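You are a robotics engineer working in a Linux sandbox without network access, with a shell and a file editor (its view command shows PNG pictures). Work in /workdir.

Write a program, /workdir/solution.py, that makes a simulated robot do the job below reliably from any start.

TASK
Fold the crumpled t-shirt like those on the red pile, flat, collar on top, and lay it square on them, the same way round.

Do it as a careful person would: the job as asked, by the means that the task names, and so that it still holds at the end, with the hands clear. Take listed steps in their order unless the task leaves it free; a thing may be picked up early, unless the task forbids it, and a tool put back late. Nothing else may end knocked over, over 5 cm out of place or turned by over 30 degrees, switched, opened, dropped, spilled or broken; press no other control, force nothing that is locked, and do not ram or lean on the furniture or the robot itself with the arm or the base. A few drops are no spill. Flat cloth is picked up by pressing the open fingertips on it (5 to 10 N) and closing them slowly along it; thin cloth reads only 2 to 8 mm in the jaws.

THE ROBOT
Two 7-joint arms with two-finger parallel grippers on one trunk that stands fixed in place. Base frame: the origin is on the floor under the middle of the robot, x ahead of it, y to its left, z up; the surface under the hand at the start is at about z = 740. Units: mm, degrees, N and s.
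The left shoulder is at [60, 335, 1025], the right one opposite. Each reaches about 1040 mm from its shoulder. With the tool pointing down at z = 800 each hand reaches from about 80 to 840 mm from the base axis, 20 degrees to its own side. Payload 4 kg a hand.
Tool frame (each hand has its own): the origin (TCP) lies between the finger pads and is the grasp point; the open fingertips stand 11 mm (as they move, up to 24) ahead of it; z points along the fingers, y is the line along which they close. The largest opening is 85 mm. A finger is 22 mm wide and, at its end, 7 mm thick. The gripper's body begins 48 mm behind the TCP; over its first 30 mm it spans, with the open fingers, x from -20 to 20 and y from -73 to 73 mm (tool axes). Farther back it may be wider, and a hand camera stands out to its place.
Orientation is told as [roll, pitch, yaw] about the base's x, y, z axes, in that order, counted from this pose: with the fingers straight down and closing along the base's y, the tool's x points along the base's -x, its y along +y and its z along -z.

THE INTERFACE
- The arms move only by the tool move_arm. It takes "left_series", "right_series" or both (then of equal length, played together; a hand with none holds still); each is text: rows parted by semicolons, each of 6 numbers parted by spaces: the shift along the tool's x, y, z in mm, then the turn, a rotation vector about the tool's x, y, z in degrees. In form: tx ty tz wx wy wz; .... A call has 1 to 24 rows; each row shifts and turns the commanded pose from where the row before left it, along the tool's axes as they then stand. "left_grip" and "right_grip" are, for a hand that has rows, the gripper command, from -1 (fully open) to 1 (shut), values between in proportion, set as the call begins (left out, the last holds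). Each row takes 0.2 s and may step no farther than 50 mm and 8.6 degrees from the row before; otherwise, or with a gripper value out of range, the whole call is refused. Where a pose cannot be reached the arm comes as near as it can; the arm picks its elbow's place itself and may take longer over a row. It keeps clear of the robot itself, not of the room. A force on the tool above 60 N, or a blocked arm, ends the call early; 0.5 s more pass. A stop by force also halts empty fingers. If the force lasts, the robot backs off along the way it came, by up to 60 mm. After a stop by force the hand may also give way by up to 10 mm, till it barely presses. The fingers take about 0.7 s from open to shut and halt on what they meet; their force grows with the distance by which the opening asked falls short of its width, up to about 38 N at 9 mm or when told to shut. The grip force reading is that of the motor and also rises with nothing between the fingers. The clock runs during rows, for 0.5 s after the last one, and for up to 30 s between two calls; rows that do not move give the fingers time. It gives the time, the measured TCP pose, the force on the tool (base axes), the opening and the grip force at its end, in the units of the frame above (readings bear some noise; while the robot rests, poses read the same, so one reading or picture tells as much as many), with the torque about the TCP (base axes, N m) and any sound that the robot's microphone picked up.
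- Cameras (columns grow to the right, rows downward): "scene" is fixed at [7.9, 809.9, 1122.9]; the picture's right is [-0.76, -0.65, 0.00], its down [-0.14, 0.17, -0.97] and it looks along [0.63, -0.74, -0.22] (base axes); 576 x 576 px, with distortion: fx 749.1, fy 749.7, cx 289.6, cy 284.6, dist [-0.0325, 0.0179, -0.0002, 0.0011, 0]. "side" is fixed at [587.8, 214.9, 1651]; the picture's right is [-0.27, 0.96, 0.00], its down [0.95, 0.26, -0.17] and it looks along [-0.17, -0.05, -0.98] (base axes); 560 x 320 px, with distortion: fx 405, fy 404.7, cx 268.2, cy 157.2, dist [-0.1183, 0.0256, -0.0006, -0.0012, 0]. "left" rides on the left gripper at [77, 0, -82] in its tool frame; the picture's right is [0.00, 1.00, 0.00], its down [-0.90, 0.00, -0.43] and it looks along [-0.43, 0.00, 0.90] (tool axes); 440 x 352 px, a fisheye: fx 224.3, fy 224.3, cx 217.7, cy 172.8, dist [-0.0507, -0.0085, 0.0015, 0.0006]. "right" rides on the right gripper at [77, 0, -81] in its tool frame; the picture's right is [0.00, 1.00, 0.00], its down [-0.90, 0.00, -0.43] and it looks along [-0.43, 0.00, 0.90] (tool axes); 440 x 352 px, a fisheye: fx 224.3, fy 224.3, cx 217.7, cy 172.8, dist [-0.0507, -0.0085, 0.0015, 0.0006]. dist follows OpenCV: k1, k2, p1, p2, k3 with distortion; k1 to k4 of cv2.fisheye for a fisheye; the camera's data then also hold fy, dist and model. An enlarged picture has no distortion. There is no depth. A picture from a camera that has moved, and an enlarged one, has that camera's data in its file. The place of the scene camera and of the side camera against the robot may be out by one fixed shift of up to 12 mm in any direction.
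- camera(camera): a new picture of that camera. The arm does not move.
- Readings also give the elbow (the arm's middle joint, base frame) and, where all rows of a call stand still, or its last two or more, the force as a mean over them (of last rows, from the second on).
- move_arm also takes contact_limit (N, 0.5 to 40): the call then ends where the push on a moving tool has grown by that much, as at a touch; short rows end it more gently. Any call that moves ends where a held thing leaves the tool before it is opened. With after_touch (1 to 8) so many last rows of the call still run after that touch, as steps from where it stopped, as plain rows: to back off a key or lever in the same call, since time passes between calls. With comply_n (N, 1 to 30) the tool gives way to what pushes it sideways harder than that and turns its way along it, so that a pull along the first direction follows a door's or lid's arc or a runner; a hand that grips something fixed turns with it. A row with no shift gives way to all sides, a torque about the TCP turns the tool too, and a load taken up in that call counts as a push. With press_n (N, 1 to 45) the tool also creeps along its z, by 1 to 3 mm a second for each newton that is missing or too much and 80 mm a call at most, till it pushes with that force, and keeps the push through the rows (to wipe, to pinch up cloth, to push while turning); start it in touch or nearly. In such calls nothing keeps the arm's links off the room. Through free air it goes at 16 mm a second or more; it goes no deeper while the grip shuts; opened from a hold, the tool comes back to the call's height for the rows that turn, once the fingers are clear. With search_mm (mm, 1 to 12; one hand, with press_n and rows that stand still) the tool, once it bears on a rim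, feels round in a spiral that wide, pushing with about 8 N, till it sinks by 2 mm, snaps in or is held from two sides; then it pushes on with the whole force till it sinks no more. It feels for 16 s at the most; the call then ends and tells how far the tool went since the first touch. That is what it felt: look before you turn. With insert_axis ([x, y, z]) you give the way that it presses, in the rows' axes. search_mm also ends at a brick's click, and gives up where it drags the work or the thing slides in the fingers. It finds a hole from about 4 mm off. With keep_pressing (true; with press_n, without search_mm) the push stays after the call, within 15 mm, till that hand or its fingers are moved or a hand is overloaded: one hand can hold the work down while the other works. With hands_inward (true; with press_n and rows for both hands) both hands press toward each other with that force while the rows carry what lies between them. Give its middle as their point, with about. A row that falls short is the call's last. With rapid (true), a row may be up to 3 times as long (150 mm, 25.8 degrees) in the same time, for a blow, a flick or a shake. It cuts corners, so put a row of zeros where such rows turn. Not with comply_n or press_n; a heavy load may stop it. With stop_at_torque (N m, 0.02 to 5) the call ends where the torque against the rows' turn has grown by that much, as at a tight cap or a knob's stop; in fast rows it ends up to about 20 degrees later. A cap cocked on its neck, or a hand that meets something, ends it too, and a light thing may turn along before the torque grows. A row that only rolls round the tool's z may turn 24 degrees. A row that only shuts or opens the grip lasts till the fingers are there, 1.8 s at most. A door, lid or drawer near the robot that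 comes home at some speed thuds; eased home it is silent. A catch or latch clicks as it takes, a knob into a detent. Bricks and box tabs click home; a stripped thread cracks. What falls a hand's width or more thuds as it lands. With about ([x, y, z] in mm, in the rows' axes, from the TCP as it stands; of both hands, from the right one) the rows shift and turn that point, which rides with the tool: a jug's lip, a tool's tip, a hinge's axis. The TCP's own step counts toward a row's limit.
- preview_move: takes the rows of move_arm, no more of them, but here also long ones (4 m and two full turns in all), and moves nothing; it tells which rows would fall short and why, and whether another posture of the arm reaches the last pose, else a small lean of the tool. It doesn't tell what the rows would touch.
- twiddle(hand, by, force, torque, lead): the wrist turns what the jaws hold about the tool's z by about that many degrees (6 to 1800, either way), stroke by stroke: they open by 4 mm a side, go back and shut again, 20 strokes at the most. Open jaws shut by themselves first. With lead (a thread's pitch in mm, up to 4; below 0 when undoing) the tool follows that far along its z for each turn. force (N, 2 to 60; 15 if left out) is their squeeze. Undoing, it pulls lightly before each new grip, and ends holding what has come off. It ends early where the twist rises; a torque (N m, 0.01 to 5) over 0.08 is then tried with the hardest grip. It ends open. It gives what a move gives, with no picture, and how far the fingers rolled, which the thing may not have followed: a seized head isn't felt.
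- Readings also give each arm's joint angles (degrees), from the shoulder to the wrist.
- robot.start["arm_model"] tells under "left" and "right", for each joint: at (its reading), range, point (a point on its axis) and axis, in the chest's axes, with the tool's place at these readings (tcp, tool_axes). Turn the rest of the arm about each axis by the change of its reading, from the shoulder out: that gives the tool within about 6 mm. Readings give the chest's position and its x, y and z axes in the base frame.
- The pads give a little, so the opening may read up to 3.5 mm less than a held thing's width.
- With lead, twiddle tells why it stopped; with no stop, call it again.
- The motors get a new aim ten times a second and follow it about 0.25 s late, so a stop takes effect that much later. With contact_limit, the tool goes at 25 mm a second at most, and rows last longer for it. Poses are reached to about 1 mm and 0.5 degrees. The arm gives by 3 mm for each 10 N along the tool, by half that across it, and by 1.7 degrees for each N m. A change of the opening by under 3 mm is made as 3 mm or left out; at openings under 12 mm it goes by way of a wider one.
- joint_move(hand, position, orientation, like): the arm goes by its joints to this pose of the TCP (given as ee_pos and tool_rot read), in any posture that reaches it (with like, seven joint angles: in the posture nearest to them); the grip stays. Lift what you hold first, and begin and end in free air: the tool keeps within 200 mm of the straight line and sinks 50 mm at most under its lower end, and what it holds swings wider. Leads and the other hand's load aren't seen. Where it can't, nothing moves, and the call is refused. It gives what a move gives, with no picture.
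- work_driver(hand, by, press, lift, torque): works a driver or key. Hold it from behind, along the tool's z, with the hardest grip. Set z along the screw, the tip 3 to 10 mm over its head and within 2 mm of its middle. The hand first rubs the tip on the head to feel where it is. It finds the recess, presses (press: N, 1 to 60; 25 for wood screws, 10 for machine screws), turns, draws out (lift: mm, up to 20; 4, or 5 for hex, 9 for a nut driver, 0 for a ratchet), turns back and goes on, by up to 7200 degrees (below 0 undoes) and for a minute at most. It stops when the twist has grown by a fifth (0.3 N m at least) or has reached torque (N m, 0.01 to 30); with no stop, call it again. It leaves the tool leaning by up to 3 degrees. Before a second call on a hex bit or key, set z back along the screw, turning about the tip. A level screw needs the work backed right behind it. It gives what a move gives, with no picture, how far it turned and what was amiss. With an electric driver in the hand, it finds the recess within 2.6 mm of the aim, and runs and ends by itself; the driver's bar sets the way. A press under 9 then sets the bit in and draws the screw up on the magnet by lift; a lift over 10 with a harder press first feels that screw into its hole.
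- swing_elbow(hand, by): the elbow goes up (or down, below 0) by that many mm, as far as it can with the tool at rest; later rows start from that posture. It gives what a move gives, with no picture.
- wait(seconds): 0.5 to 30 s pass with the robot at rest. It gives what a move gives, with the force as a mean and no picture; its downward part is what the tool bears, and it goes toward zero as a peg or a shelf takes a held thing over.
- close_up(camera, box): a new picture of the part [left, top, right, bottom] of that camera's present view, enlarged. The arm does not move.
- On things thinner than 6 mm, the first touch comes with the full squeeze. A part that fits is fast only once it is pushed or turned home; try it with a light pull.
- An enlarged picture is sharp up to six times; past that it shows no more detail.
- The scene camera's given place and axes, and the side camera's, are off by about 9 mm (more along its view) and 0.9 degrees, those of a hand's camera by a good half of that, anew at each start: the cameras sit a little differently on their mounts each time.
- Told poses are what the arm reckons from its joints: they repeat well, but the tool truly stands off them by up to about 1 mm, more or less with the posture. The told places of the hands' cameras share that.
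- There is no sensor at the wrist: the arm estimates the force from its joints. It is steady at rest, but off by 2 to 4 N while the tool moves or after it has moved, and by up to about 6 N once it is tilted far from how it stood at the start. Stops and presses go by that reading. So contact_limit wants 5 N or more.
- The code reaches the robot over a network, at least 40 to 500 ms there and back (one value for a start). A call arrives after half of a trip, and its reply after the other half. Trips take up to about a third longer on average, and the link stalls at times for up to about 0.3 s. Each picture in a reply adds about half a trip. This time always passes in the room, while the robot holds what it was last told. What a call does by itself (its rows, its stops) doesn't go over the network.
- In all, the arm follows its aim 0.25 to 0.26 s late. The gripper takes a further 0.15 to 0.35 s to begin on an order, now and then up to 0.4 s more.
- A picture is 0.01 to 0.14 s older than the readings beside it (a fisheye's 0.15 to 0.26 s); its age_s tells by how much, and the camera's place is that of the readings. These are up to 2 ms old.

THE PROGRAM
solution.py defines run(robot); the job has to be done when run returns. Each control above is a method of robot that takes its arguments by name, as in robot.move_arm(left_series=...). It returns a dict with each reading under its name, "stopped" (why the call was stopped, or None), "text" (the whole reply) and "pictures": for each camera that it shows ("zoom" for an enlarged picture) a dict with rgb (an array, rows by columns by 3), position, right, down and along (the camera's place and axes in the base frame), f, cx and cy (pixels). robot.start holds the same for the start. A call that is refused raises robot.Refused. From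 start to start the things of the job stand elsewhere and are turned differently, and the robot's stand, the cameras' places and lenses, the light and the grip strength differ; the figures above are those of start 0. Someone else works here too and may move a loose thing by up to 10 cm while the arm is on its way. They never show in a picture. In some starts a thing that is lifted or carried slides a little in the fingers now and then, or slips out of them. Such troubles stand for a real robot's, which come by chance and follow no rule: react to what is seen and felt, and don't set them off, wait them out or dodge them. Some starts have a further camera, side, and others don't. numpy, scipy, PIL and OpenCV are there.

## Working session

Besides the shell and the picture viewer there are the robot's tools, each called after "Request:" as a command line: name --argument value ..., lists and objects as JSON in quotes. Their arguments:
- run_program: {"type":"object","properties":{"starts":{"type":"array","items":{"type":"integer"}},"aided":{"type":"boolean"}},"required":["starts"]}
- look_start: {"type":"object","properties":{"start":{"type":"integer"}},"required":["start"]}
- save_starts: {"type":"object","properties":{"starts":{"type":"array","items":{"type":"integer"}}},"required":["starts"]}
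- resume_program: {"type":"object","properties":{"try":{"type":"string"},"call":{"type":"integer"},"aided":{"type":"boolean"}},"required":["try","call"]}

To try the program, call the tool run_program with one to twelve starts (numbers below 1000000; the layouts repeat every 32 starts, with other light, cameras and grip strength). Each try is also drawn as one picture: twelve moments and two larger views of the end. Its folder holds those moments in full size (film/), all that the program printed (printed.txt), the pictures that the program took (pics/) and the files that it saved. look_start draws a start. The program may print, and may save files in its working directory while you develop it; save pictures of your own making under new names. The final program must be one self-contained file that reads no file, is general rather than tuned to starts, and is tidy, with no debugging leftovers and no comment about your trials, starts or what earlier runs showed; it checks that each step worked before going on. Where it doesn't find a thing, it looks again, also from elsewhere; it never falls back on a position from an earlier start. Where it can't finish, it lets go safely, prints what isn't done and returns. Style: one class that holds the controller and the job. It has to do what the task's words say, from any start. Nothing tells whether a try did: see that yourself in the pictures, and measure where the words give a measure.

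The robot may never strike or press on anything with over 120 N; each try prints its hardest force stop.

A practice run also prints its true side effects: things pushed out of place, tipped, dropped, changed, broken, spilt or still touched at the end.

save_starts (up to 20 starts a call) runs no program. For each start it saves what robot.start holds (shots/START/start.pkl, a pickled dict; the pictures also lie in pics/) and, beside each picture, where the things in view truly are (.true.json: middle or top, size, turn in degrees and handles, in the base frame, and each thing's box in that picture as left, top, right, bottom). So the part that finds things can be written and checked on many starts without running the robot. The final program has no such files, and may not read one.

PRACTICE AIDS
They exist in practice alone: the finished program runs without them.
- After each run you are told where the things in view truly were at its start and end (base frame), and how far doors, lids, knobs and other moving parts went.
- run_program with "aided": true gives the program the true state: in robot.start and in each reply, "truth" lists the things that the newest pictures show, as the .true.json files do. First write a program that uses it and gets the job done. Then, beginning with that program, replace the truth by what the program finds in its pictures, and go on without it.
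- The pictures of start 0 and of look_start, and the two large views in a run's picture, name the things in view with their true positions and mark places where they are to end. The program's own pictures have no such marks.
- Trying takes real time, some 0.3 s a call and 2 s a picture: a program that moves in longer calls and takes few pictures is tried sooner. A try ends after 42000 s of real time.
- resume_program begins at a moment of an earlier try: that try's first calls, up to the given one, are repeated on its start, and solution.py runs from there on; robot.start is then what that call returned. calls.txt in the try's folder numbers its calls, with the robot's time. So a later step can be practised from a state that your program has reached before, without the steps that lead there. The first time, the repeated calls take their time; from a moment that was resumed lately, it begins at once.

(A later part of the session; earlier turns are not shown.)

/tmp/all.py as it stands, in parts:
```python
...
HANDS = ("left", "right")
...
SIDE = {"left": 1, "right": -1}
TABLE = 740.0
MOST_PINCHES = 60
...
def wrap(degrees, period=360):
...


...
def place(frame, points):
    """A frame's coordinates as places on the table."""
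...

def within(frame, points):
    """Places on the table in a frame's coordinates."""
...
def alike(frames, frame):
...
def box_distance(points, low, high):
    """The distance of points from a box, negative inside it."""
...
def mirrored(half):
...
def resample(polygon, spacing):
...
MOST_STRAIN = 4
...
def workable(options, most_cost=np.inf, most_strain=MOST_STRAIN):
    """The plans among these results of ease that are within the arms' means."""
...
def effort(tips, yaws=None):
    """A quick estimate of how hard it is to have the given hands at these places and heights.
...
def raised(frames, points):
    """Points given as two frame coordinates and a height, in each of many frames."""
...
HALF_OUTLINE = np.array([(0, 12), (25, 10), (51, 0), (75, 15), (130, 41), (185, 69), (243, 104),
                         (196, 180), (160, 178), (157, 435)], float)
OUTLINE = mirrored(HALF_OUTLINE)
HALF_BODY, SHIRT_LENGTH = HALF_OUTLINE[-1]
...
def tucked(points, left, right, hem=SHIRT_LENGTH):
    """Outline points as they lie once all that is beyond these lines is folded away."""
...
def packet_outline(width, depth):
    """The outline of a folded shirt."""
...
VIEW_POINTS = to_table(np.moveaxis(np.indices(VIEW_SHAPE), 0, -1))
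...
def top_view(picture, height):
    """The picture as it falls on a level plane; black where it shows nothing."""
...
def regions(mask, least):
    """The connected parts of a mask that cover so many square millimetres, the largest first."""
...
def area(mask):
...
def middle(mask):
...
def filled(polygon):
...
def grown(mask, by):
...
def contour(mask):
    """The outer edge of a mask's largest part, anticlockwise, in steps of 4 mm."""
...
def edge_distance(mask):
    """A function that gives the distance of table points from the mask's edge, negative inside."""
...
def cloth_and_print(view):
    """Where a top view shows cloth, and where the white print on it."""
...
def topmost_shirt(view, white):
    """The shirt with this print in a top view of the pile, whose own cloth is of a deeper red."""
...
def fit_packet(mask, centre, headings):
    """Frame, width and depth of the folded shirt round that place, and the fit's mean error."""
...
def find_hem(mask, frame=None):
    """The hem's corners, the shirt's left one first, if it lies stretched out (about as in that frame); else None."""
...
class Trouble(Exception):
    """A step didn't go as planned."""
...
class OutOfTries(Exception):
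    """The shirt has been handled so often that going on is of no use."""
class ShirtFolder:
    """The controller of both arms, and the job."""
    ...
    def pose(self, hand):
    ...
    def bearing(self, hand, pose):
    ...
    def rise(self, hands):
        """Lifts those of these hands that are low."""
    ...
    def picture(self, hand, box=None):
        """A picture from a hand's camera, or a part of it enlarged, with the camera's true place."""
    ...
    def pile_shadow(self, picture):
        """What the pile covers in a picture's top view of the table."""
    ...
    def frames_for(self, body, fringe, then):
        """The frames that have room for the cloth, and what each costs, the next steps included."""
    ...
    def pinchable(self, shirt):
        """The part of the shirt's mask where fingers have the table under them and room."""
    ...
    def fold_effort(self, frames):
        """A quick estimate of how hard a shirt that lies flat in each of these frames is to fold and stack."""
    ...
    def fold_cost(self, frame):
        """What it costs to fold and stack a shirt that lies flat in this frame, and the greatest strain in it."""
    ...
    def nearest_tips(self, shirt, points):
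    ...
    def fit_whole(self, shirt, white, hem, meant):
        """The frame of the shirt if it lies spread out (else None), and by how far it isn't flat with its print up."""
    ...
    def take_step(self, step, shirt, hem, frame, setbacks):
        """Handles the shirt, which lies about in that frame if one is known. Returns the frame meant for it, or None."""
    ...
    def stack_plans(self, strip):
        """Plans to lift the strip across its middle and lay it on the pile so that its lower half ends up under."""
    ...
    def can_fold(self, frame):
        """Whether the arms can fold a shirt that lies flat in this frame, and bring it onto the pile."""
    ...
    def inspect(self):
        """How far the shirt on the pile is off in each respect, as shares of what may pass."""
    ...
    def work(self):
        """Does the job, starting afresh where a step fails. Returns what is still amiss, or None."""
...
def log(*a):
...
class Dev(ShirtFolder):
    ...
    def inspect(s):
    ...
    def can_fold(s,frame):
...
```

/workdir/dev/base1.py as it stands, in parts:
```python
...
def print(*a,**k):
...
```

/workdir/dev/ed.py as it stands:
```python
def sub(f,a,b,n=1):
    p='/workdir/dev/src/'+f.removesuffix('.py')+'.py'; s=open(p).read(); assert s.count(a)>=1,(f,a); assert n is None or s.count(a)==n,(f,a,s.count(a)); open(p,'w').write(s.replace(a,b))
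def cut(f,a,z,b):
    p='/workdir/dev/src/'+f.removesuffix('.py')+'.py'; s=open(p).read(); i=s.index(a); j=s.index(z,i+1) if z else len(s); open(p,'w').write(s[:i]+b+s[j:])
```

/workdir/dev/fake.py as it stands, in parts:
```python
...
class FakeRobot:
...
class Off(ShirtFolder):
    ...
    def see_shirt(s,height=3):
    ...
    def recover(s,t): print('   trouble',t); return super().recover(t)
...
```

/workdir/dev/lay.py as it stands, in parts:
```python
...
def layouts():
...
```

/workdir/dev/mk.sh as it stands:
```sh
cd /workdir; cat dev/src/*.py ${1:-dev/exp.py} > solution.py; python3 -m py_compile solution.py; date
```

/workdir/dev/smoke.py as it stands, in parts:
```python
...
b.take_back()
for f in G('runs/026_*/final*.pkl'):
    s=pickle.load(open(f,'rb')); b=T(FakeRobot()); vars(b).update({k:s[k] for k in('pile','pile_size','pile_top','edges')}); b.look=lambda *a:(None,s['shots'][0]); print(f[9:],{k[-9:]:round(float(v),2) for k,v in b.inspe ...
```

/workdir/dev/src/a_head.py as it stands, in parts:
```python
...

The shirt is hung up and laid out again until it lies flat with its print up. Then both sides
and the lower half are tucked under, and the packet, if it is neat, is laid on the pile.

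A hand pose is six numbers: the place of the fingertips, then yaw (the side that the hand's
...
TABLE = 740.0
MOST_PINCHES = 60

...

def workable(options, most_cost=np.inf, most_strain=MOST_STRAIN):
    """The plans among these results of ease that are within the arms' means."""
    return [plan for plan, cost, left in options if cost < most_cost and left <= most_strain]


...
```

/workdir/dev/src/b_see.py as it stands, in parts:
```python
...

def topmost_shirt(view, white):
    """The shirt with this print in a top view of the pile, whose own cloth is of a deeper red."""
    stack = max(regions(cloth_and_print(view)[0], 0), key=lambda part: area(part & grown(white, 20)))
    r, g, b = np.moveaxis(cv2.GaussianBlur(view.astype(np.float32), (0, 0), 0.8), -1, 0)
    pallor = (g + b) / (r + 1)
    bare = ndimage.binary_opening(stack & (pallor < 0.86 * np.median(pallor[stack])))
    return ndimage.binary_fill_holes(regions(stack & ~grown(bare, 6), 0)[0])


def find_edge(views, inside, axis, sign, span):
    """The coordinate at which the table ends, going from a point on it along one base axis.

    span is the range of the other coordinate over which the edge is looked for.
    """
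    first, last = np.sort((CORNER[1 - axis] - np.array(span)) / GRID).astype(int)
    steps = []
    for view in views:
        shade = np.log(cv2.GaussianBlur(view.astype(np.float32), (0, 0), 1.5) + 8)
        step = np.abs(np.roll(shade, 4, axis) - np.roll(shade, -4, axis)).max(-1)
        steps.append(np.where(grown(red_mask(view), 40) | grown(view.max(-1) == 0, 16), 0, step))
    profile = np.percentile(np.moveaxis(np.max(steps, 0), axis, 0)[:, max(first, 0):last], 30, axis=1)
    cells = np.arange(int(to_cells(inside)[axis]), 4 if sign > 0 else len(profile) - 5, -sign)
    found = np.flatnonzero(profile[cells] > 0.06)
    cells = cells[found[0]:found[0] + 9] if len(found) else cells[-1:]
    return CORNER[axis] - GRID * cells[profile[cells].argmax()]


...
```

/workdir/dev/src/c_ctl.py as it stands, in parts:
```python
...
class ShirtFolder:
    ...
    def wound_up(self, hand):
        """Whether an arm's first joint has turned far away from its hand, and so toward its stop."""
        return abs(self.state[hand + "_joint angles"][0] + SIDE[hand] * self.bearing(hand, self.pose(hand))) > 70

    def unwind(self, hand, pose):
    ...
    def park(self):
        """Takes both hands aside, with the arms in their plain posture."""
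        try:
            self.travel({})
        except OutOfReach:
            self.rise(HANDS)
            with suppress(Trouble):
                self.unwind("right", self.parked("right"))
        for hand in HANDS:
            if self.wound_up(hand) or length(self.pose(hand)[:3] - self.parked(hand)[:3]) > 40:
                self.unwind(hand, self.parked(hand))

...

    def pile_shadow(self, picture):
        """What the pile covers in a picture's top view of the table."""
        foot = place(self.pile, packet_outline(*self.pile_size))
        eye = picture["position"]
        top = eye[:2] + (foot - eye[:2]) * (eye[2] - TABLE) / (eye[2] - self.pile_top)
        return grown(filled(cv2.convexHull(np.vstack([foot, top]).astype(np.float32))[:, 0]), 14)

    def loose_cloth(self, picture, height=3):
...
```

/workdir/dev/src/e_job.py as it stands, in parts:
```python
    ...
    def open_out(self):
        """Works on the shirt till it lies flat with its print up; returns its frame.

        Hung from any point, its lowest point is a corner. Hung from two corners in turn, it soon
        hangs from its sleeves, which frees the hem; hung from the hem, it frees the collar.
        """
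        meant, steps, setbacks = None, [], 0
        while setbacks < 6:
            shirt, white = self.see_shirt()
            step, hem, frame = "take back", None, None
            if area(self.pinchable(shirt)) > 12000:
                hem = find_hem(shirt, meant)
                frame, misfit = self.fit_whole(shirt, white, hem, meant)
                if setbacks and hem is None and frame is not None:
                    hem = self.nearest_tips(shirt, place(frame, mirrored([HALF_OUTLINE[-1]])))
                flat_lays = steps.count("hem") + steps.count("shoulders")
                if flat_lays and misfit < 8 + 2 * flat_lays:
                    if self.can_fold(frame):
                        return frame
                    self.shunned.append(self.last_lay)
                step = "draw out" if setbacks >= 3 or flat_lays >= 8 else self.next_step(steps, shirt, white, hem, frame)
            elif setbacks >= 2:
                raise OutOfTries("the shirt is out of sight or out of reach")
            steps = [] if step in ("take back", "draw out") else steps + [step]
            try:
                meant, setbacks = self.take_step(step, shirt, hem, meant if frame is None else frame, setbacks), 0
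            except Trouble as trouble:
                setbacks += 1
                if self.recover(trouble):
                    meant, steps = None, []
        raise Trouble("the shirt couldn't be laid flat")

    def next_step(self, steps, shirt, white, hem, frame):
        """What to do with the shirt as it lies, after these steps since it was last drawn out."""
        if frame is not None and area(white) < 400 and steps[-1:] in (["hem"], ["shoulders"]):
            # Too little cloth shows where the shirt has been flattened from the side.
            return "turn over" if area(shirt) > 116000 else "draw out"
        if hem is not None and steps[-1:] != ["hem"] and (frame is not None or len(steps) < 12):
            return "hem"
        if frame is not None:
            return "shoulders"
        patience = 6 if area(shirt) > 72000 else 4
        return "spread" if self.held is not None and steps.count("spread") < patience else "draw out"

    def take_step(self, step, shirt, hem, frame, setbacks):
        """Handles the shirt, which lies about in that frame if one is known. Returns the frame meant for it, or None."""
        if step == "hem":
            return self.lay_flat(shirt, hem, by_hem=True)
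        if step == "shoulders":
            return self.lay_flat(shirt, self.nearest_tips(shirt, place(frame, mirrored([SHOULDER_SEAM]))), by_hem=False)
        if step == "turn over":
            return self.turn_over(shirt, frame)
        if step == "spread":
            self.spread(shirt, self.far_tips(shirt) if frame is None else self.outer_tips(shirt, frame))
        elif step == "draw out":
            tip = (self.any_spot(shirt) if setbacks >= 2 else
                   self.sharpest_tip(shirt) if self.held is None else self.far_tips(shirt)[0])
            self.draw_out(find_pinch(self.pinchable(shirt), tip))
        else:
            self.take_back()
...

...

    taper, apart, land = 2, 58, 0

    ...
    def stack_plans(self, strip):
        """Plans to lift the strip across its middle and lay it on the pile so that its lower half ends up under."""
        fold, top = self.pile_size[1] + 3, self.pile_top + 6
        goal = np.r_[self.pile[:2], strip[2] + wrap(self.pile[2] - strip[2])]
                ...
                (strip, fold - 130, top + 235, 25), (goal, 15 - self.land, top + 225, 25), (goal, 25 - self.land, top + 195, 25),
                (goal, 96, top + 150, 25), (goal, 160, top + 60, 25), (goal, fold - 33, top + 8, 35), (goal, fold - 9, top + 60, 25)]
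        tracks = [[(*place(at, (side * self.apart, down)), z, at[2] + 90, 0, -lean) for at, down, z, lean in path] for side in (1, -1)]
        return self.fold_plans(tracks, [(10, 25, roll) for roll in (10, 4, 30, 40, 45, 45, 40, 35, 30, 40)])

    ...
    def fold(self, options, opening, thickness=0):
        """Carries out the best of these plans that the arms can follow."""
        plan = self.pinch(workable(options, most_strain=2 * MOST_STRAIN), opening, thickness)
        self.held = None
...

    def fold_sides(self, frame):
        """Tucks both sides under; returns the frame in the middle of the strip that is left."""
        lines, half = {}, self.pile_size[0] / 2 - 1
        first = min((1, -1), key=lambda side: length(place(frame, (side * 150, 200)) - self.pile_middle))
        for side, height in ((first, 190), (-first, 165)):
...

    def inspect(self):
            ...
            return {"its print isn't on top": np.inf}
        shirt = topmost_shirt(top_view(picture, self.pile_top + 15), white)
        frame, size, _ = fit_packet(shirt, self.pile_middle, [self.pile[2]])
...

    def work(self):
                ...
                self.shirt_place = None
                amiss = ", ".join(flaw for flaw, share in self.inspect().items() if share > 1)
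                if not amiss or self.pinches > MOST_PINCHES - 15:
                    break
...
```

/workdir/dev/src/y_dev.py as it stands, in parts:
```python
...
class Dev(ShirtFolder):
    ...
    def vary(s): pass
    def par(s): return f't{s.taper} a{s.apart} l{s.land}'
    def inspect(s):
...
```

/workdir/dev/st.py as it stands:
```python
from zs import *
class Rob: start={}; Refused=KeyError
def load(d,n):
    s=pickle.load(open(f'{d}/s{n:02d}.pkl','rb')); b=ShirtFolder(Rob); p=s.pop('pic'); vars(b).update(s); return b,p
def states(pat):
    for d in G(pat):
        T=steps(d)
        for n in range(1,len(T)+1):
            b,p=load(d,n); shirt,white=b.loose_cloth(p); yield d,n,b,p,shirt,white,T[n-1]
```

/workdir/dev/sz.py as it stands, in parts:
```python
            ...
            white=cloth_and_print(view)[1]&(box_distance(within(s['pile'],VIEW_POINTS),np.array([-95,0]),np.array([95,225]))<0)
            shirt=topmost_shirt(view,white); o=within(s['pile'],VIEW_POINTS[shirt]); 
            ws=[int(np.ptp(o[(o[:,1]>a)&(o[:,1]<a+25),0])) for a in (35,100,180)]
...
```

```bash
cd /workdir; grep "PILE.*was \[" runs/*/log.txt | head -20; grep -l "PILE" runs/*/log.txt | wc -l; cd dev; cat > t2.py <<'E'
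from ed import *
# vision
cut('b_see','def topmost_shirt(','def find_edge','''def shirt_and_pile(view, white):
    """The shirt with this print in a top view, and what shows of the pile under it, which is of a deeper red."""
    stack = max(regions(cloth_and_print(view)[0], 0), key=lambda part: area(part & grown(white, 20)))
    r, g, b = np.moveaxis(cv2.GaussianBlur(view.astype(np.float32), (0, 0), 0.8), -1, 0)
    pallor = (g + b) / (r + 1)
    bare = ndimage.binary_opening(stack & (pallor < 0.86 * np.median(pallor[stack])))
    shirt = ndimage.binary_fill_holes(regions(stack & ~grown(bare, 6), 0)[0])
    return shirt, bare & ~shirt


def unevenness(view, mask):
    """How much the shade of the cloth varies over a few centimetres, as it does at creases."""
    shade, weight = np.log(view[..., 0] + 5.0), mask.astype(float)
    fine, coarse = (ndimage.gaussian_filter(shade * weight, blur)[mask] / ndimage.gaussian_filter(weight, blur)[mask]
                    for blur in (2, 10))
    return np.std(fine - coarse)


''')
sub('a_head','MOST_PINCHES = 60','MOST_PINCHES = 66')
sub('a_head','''The shirt is hung up and laid out again until it lies flat with its print up. Then both sides
and the lower half are tucked under, and the packet, if it is neat, is laid on the pile.
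''','''The shirt is hung up and laid out again until it lies flat with its print up. Both sides are
then tucked under, and the strip that is left is lifted across its middle and laid on the pile
with its lower half under. If it doesn't lie neatly there, it is taken back and folded anew.
''')
# control
sub('c_ctl','''        """Whether an arm's first joint has turned far away from its hand, and so toward its stop."""
        return abs(self.state[hand + "_joint angles"][0] + SIDE[hand] * self.bearing(hand, self.pose(hand))) > 70
''','''        """Whether an arm's first joint has turned far away from its hand, or its wrist has flipped."""
        joints = self.state[hand + "_joint angles"]
        return abs(joints[0] + SIDE[hand] * self.bearing(hand, self.pose(hand))) > 70 or joints[5] < 0
''')
sub('c_ctl','''        except OutOfReach:
            self.rise(poses)''','''        except Trouble:
            self.rise(poses)''')
# job
cut('e_job','        meant, steps, setbacks = None, [], 0','    def take_step','''        meant, steps, setbacks = None, [], 0
        while setbacks < 7:
            shirt, white = self.see_shirt()
            step, hem, frame = "take back", None, None
            if area(self.pinchable(shirt)) > 12000:
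                hem = find_hem(shirt, meant)
                frame, misfit = self.fit_whole(shirt, white, hem, meant)
                if setbacks and hem is None and frame is not None:
                    hem = self.nearest_tips(shirt, place(frame, mirrored([HALF_OUTLINE[-1]])))
                flat_lays = sum(done in FLAT_LAYS for done in steps)
                if steps and steps[-1] in FLAT_LAYS and misfit < 8 + 2 * flat_lays:
                    if self.can_fold(frame):
                        return frame
                    self.shunned.append(self.last_lay)
                step = self.next_step(steps, shirt, white, hem, frame)
                if flat_lays >= 8 or setbacks >= (2 if frame is None else 4):
                    step = "draw out"
                elif setbacks >= 2:
                    step = "shoulders" if step == "hem" else "hem"
            elif setbacks >= 2:
                raise OutOfTries("the shirt is out of sight or out of reach")
            try:
                meant, setbacks = self.take_step(step, shirt, hem, meant if frame is None else frame, setbacks), 0
                steps = [] if step in ("take back", "draw out") else steps + [step]
            except Trouble as trouble:
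                setbacks += 1
                if self.recover(trouble):
                    meant, steps = None, []
        raise Trouble("the shirt couldn't be laid flat")

    def next_step(self, steps, shirt, white, hem, frame):
        """What to do with the shirt as it lies, after these steps since it was last drawn out."""
        last = steps[-1] if steps else None
        if frame is not None and area(white) < 400 and last in FLAT_LAYS:
            # Too little cloth shows where the shirt has been flattened from the side.
            return "turn over" if area(shirt) > 116000 else "draw out"
        if hem is not None and last != "hem" and (frame is not None or len(steps) < 12):
            return "hem"
        if frame is not None:
            return "shoulders"
        patience = 6 if area(shirt) > 72000 else 4
        return "spread" if self.held is not None and steps.count("spread") < patience else "draw out"

''')
sub('a_head','MOST_PINCHES = 66\n','MOST_PINCHES = 66\nFLAT_LAYS = ("hem", "shoulders")\n')
sub('e_job','taper, apart, land = 2, 58, 0','taper, apart, land, narrow = 2, 56, 22, 4')
sub('e_job','fold, top = self.pile_size[1] + 3,','fold, top = self.pile_size[1] - 2,')
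sub('e_job','(goal, fold - 33, top + 8, 35)','(goal, fold - 32, top + 8, 35)')
sub('e_job','[(10, 25, roll) for roll in (10, 4,','[(10, 17, roll) for roll in (10, 4,')
sub('e_job','workable(options, most_strain=2 * MOST_STRAIN), opening','workable(options, options[0][1] + 70, 1.5 * MOST_STRAIN), opening')
sub('e_job','self.pile_size[0] / 2 - 1\n','self.pile_size[0] / 2 - self.narrow\n')
cut('e_job','        shirt = topmost_shirt(','    def work','''        view = top_view(picture, self.pile_top + 15)
        shirt, bare = shirt_and_pile(view, white)
        frame, size, _ = fit_packet(shirt, self.pile_middle, [self.pile[2]])
        edge, wanted = contour(shirt), self.pile_size + 6
        own, on_pile = within(frame, edge), within(self.pile, edge) - [0, self.pile_size[1] / 2]
        missing = edge_distance(shirt)(place(frame, resample(packet_outline(*size), 6)))
        plain = box_distance(within(frame, VIEW_POINTS), size * [-0.5, 0.28], size * [0.5, 1]) < -14
        return {"its size is off": np.abs([size - wanted, np.ptp(own, axis=0) - wanted - 4]).max() / 20,
                "a part sticks out": box_distance(own, size * [-0.5, 0], size * [0.5, 1]).max() / 13,
                "it isn't square": missing.max() / 18,
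                "it isn't smooth": unevenness(view, shirt & plain & ~grown(white, 7)) / 0.07,
                "its collar isn't in the middle": abs(within(frame, middle(white))[0]) / 14,
                "its edges are off": np.abs([on_pile.min(0) + wanted / 2, on_pile.max(0) - wanted / 2]).max() / 20,
                "it lies askew": abs(wrap(frame[2] - self.pile[2])) / 7,
                "the pile has moved": area(bare & ~self.pile_shadow(picture, self.pile_top + 15)) / 1000}

''')
sub('c_ctl','''    def pile_shadow(self, picture):
        """What the pile covers in a picture's top view of the table."""
        foot = place(self.pile, packet_outline(*self.pile_size))
        eye = picture["position"]
        top = eye[:2] + (foot - eye[:2]) * (eye[2] - TABLE) / (eye[2] - self.pile_top)
        return grown(filled(cv2.convexHull(np.vstack([foot, top]).astype(np.float32))[:, 0]), 14)
''','''    def pile_shadow(self, picture, height=TABLE):
        """What the pile covers in a picture's top view at this height."""
        eye, outline = picture["position"], place(self.pile, packet_outline(*self.pile_size))
        rims = [eye[:2] + (outline - eye[:2]) * (eye[2] - height) / (eye[2] - z) for z in (TABLE, self.pile_top)]
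        return grown(filled(cv2.convexHull(np.vstack(rims).astype(np.float32))[:, 0]), 14)
''')
sub('e_job','''                amiss = ", ".join(flaw for flaw, share in self.inspect().items() if share > 1)
                if not amiss or self.pinches > MOST_PINCHES - 15:''','''                # The margin of safety is given up bit by bit as the chances for a better fold run out.
                passes = 1 + max(self.pinches - 24, 0) / 110
                amiss = ", ".join(flaw for flaw, share in self.inspect().items() if share > passes)
                if not amiss or self.pinches > MOST_PINCHES - 16:''')
sub('y_dev',"l{s.land}'","l{s.land} n{s.narrow}'")
E
python3 t2.py; sed -i "s/topmost_shirt(view,white)/shirt_and_pile(view,white)[0]/" sz.py rough.py; sed -i "s/\[0\]\*6/[0,0,80,0,80,0]/" fake.py; sed -i "s#runs/026_\*/final#runs/02[69]_*/final#" smoke.py; cd ..; python3 dev/smoke.py
```

```text
runs/020_start16/log.txt:  * PILE True [ 596. -456.  -80.] was [ 599. -455.  -80.]
runs/020_start16/log.txt:  * PILE False [ 607. -444.  -83.] was [ 610. -443.  -82.]
runs/020_start16/log.txt:  * PILE True [ 592. -457.  -80.] was [ 596. -456.  -80.]
runs/020_start22/log.txt:  * PILE True [ 463. -358. -120.] was [ 471. -364. -121.]
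runs/020_start22/log.txt:  * PILE False [ 471. -355. -123.] was [ 479. -361. -123.]
runs/020_start22/log.txt:  * PILE True [ 458. -355. -121.] was [ 463. -358. -120.]
runs/020_start23/log.txt:  * PILE True [ 497. -398.  -70.] was [ 504. -396.  -70.]
runs/020_start23/log.txt:  * PILE False [ 506. -389.  -72.] was [ 512. -386.  -73.]
34
[771.7 176.8  17.6] 423.89761042107045
[777.3 180.2  17.9] 426.46278813388335
['1/0.0', '11/0.2', '26/0.8', '815/9.7']
True [448.1 111.5]
start0/final1.pkl {'ze is off': 2.97, 'ticks out': 4.5, "'t square": 1.23, "'t smooth": 0.66, 'he middle': 1.23, 's are off': 1.04, 'ies askew': 1.07, 'has moved': 0.01}
start24/final1.pkl {'ze is off': 1.9, 'ticks out': 2.11, "'t square": 1.36, "'t smooth": 0.82, 'he middle': 0.47, 's are off': 1.31, 'ies askew': 0.62, 'has moved': 0.0}
start25/final1.pkl {'ze is off': 0.48, 'ticks out': 0.44, "'t square": 0.71, "'t smooth": 0.59, 'he middle': 0.33, 's are off': 0.7, 'ies askew': 0.1, 'has moved': 0.0}
start26/final1.pkl {'ze is off': 0.42, 'ticks out': 1.18, "'t square": 0.87, "'t smooth": 0.73, 'he middle': 0.17, 's are off': 0.75, 'ies askew': 1.4, 'has moved': 0.0}
start27/final1.pkl {'ze is off': 0.33, 'ticks out': 0.5, "'t square": 0.66, "'t smooth": 0.65, 'he middle': 0.31, 's are off': 0.52, 'ies askew': 0.17, 'has moved': 0.0}
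start27/final2.pkl {'ze is off': 0.49, 'ticks out': 0.48, "'t square": 0.71, "'t smooth": 0.88, 'he middle': 0.25, 's are off': 1.16, 'ies askew': 0.02, 'has moved': 0.0}
start28/final1.pkl {'ze is off': 0.26, 'ticks out': 0.34, "'t square": 0.71, "'t smooth": 0.68, 'he middle': 0.28, 's are off': 0.64, 'ies askew': 0.04, 'has moved': 0.0}
start29/final1.pkl {'ze is off': 0.84, 'ticks out': 2.12, "'t square": 2.5, "'t smooth": 0.44, 'he middle': 1.78, 's are off': 1.3, 'ies askew': 0.28, 'has moved': 0.0}
start31/final1.pkl {'ze is off': 1.59, 'ticks out': 2.5, "'t square": 1.71, "'t smooth": 0.83, 'he middle': 0.72, 's are off': 1.61, 'ies askew': 0.1, 'has moved': 0.0}
start32/final1.pkl {'ze is off': 0.32, 'ticks out': 0.47, "'t square": 0.55, "'t smooth": 0.66, 'he middle': 0.25, 's are off': 0.28, 'ies askew': 0.0, 'has moved': 0.0}
start32/final2.pkl {'ze is off': 0.68, 'ticks out': 0.75, "'t square": 0.5, "'t smooth": 0.8, 'he middle': 0.14, 's are off': 0.54, 'ies askew': 0.37, 'has moved': 0.0}
start33/final1.pkl {'ze is off': 0.8, 'ticks out': 0.58, "'t square": 0.62, "'t smooth": 0.87, 'he middle': 0.06, 's are off': 0.66, 'ies askew': 0.11, 'has moved': 0.0}
start33/final2.pkl {'ze is off': 0.92, 'ticks out': 0.72, "'t square": 1.06, "'t smooth": 1.12, 'he middle': 0.59, 's are off': 0.57, 'ies askew': 0.24, 'has moved': 0.0}
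start34/final1.pkl {'ze is off': 0.42, 'ticks out': 0.7, "'t square": 0.61, "'t smooth": 0.7, 'he middle': 0.29, 's are off': 0.46, 'ies askew': 0.02, 'has moved': 0.0}
start34/final2.pkl {'ze is off': 1.01, 'ticks out': 1.19, "'t square": 0.92, "'t smooth": 0.77, 'he middle': 0.17, 's are off': 0.89, 'ies askew': 0.44, 'has moved': 0.0}
start36/final1.pkl {'ze is off': 0.86, 'ticks out': 0.98, "'t square": 1.14, "'t smooth": 1.11, 'he middle': 0.41, 's are off': 1.32, 'ies askew': 0.99, 'has moved': 0.0}
start36/final2.pkl {'ze is off': 1.01, 'ticks out': 1.04, "'t square": 0.74, "'t smooth": 1.43, 'he middle': 0.21, 's are off': 0.73, 'ies askew': 0.03, 'has moved': 0.0}
start38/final1.pkl {'ze is off': 0.76, 'ticks out': 0.57, "'t square": 0.59, "'t smooth": 0.69, 'he middle': 0.29, 's are off': 0.54, 'ies askew': 0.17, 'has moved': 0.0}
start38/final2.pkl {'ze is off': 1.42, 'ticks out': 1.09, "'t square": 1.17, "'t smooth": 1.07, 'he middle': 0.4, 's are off': 0.95, 'ies askew': 0.87, 'has moved': 0.0}
start39/final1.pkl {'ze is off': 0.76, 'ticks out': 0.85, "'t square": 0.71, "'t smooth": 1.05, 'he middle': 0.08, 's are off': 0.63, 'ies askew': 0.21, 'has moved': 0.0}
start41/final1.pkl {'ze is off': 0.98, 'ticks out': 0.55, "'t square": 1.48, "'t smooth": 1.28, 'he middle': 0.63, 's are off': 0.74, 'ies askew': 0.7, 'has moved': 0.0}
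start41/final2.pkl {'ze is off': 0.79, 'ticks out': 1.0, "'t square": 0.5, "'t smooth": 0.5, 'he middle': 0.22, 's are off': 0.56, 'ies askew': 0.02, 'has moved': 0.0}
start42/final1.pkl {'ze is off': 0.32, 'ticks out': 0.64, "'t square": 0.4, "'t smooth": 0.86, 'he middle': 0.12, 's are off': 0.45, 'ies askew': 0.3, 'has moved': 0.0}
start47/final1.pkl {'ze is off': 1.3, 'ticks out': 1.78, "'t square": 0.79, "'t smooth": 0.77, 'he middle': 0.67, 's are off': 0.92, 'ies askew': 0.44, 'has moved': 0.0}
start47/final2.pkl {'ze is off': 1.52, 'ticks out': 0.7, "'t square": 0.86, "'t smooth": 0.67, 'he middle': 0.64, 's are off': 1.2, 'ies askew': 0.68, 'has moved': 0.0}
start51/final1.pkl {'ze is off': 0.72, 'ticks out': 0.92, "'t square": 0.56, "'t smooth": 0.88, 'he middle': 0.09, 's are off': 0.86, 'ies askew': 0.08, 'has moved': 0.0}
start51/final2.pkl {'ze is off': 0.47, 'ticks out': 1.35, "'t square": 0.7, "'t smooth": 0.75, 'he middle': 0.67, 's are off': 0.66, 'ies askew': 0.1, 'has moved': 0.0}
start55/final1.pkl {'ze is off': 0.54, 'ticks out': 0.35, "'t square": 0.71, "'t smooth": 0.56, 'he middle': 0.09, 's are off': 0.5, 'ies askew': 0.25, 'has moved': 0.0}
```

```bash
cd /workdir; cat > dev/exp.py <<'E'
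class Exp(Dev):
    limit=9500; again=True
    def vary(s):
        s.land=(20,35)[(s.id+s.finals)%2]; s.narrow=(4,7)[(s.id//2)%2]
@guarded
def run(robot):
    e=Exp(robot); e.vary(); log(e.work())
E
python3 dev/fake.py runs/029_start42 | tail -25; cp -r dev/src dev/src030; sh dev/mk.sh
```

```text
029_start42 1 draw_out [524. 672.  70.] 2/0.1 0.9s 
029_start42 2 spread [704. 357. -10.] 3/0.7 1.2s 
029_start42 3 spread [784. 297. -10.] 10/1.7 3/0.3 1.2s 
029_start42 4 hem [ 544. -498.  -90.] 82/2.8 35/0.6 2920/22.2 92/6.6 2046/18.5 14.3s [21, 0]
029_start42 5 hem [ 324. -243.  170.] 490/11.1 92/6.6 2046/18.5 368/6.2 1456/11.8 16.7s [1, 3]
029_start42 6 hem [ 324. -243.  170.] 294/4.0 92/6.6 2046/18.5 267/6.5 761/12.2 18.7s [-1, 0]
029_start42 7 hem [ 324. -243.  170.] 335/8.9 92/6.6 2046/18.5 1776/17.6 1242/11.6 18.4s [3, 1]
029_start42 8 hem [ 324. -243.  170.] 541/10.8 92/6.6 2046/18.5 293/7.8 1043/9.9 18.5s [-3, 0]
029_start42 9 hem [ 324. -243.  170.] 749/13.2 92/6.6 2046/18.5 1037/13.7 904/12.7 17.9s [4, 0]
029_start42 10 spread [804. 267. -20.] 40/2.9 20/1.5 1.4s 
029_start42 11 spread [704. 357. -10.] 4/0.3 1.1s 
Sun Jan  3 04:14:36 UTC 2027Traceback (most recent call last):
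  File "/workdir/dev/fake.py", line 41, in <module>
    b=Off(FakeRobot()).setup(d,n); t0=time.time()
  File "/workdir/dev/fake.py", line 28, in setup
    st=pickle.load(open(f'{d}/s{n:02d}.pkl','rb')); s.pic=st.pop('pic'); vars(s).update(st); s.seen=0; s.res=[]; s.ops=[]; return s
                   ~~~~^^^^^^^^^^^^^^^^^^^^^^^^^^
FileNotFoundError: [Errno 2] No such file or directory: 'runs/029_start42/s12.pkl'
```

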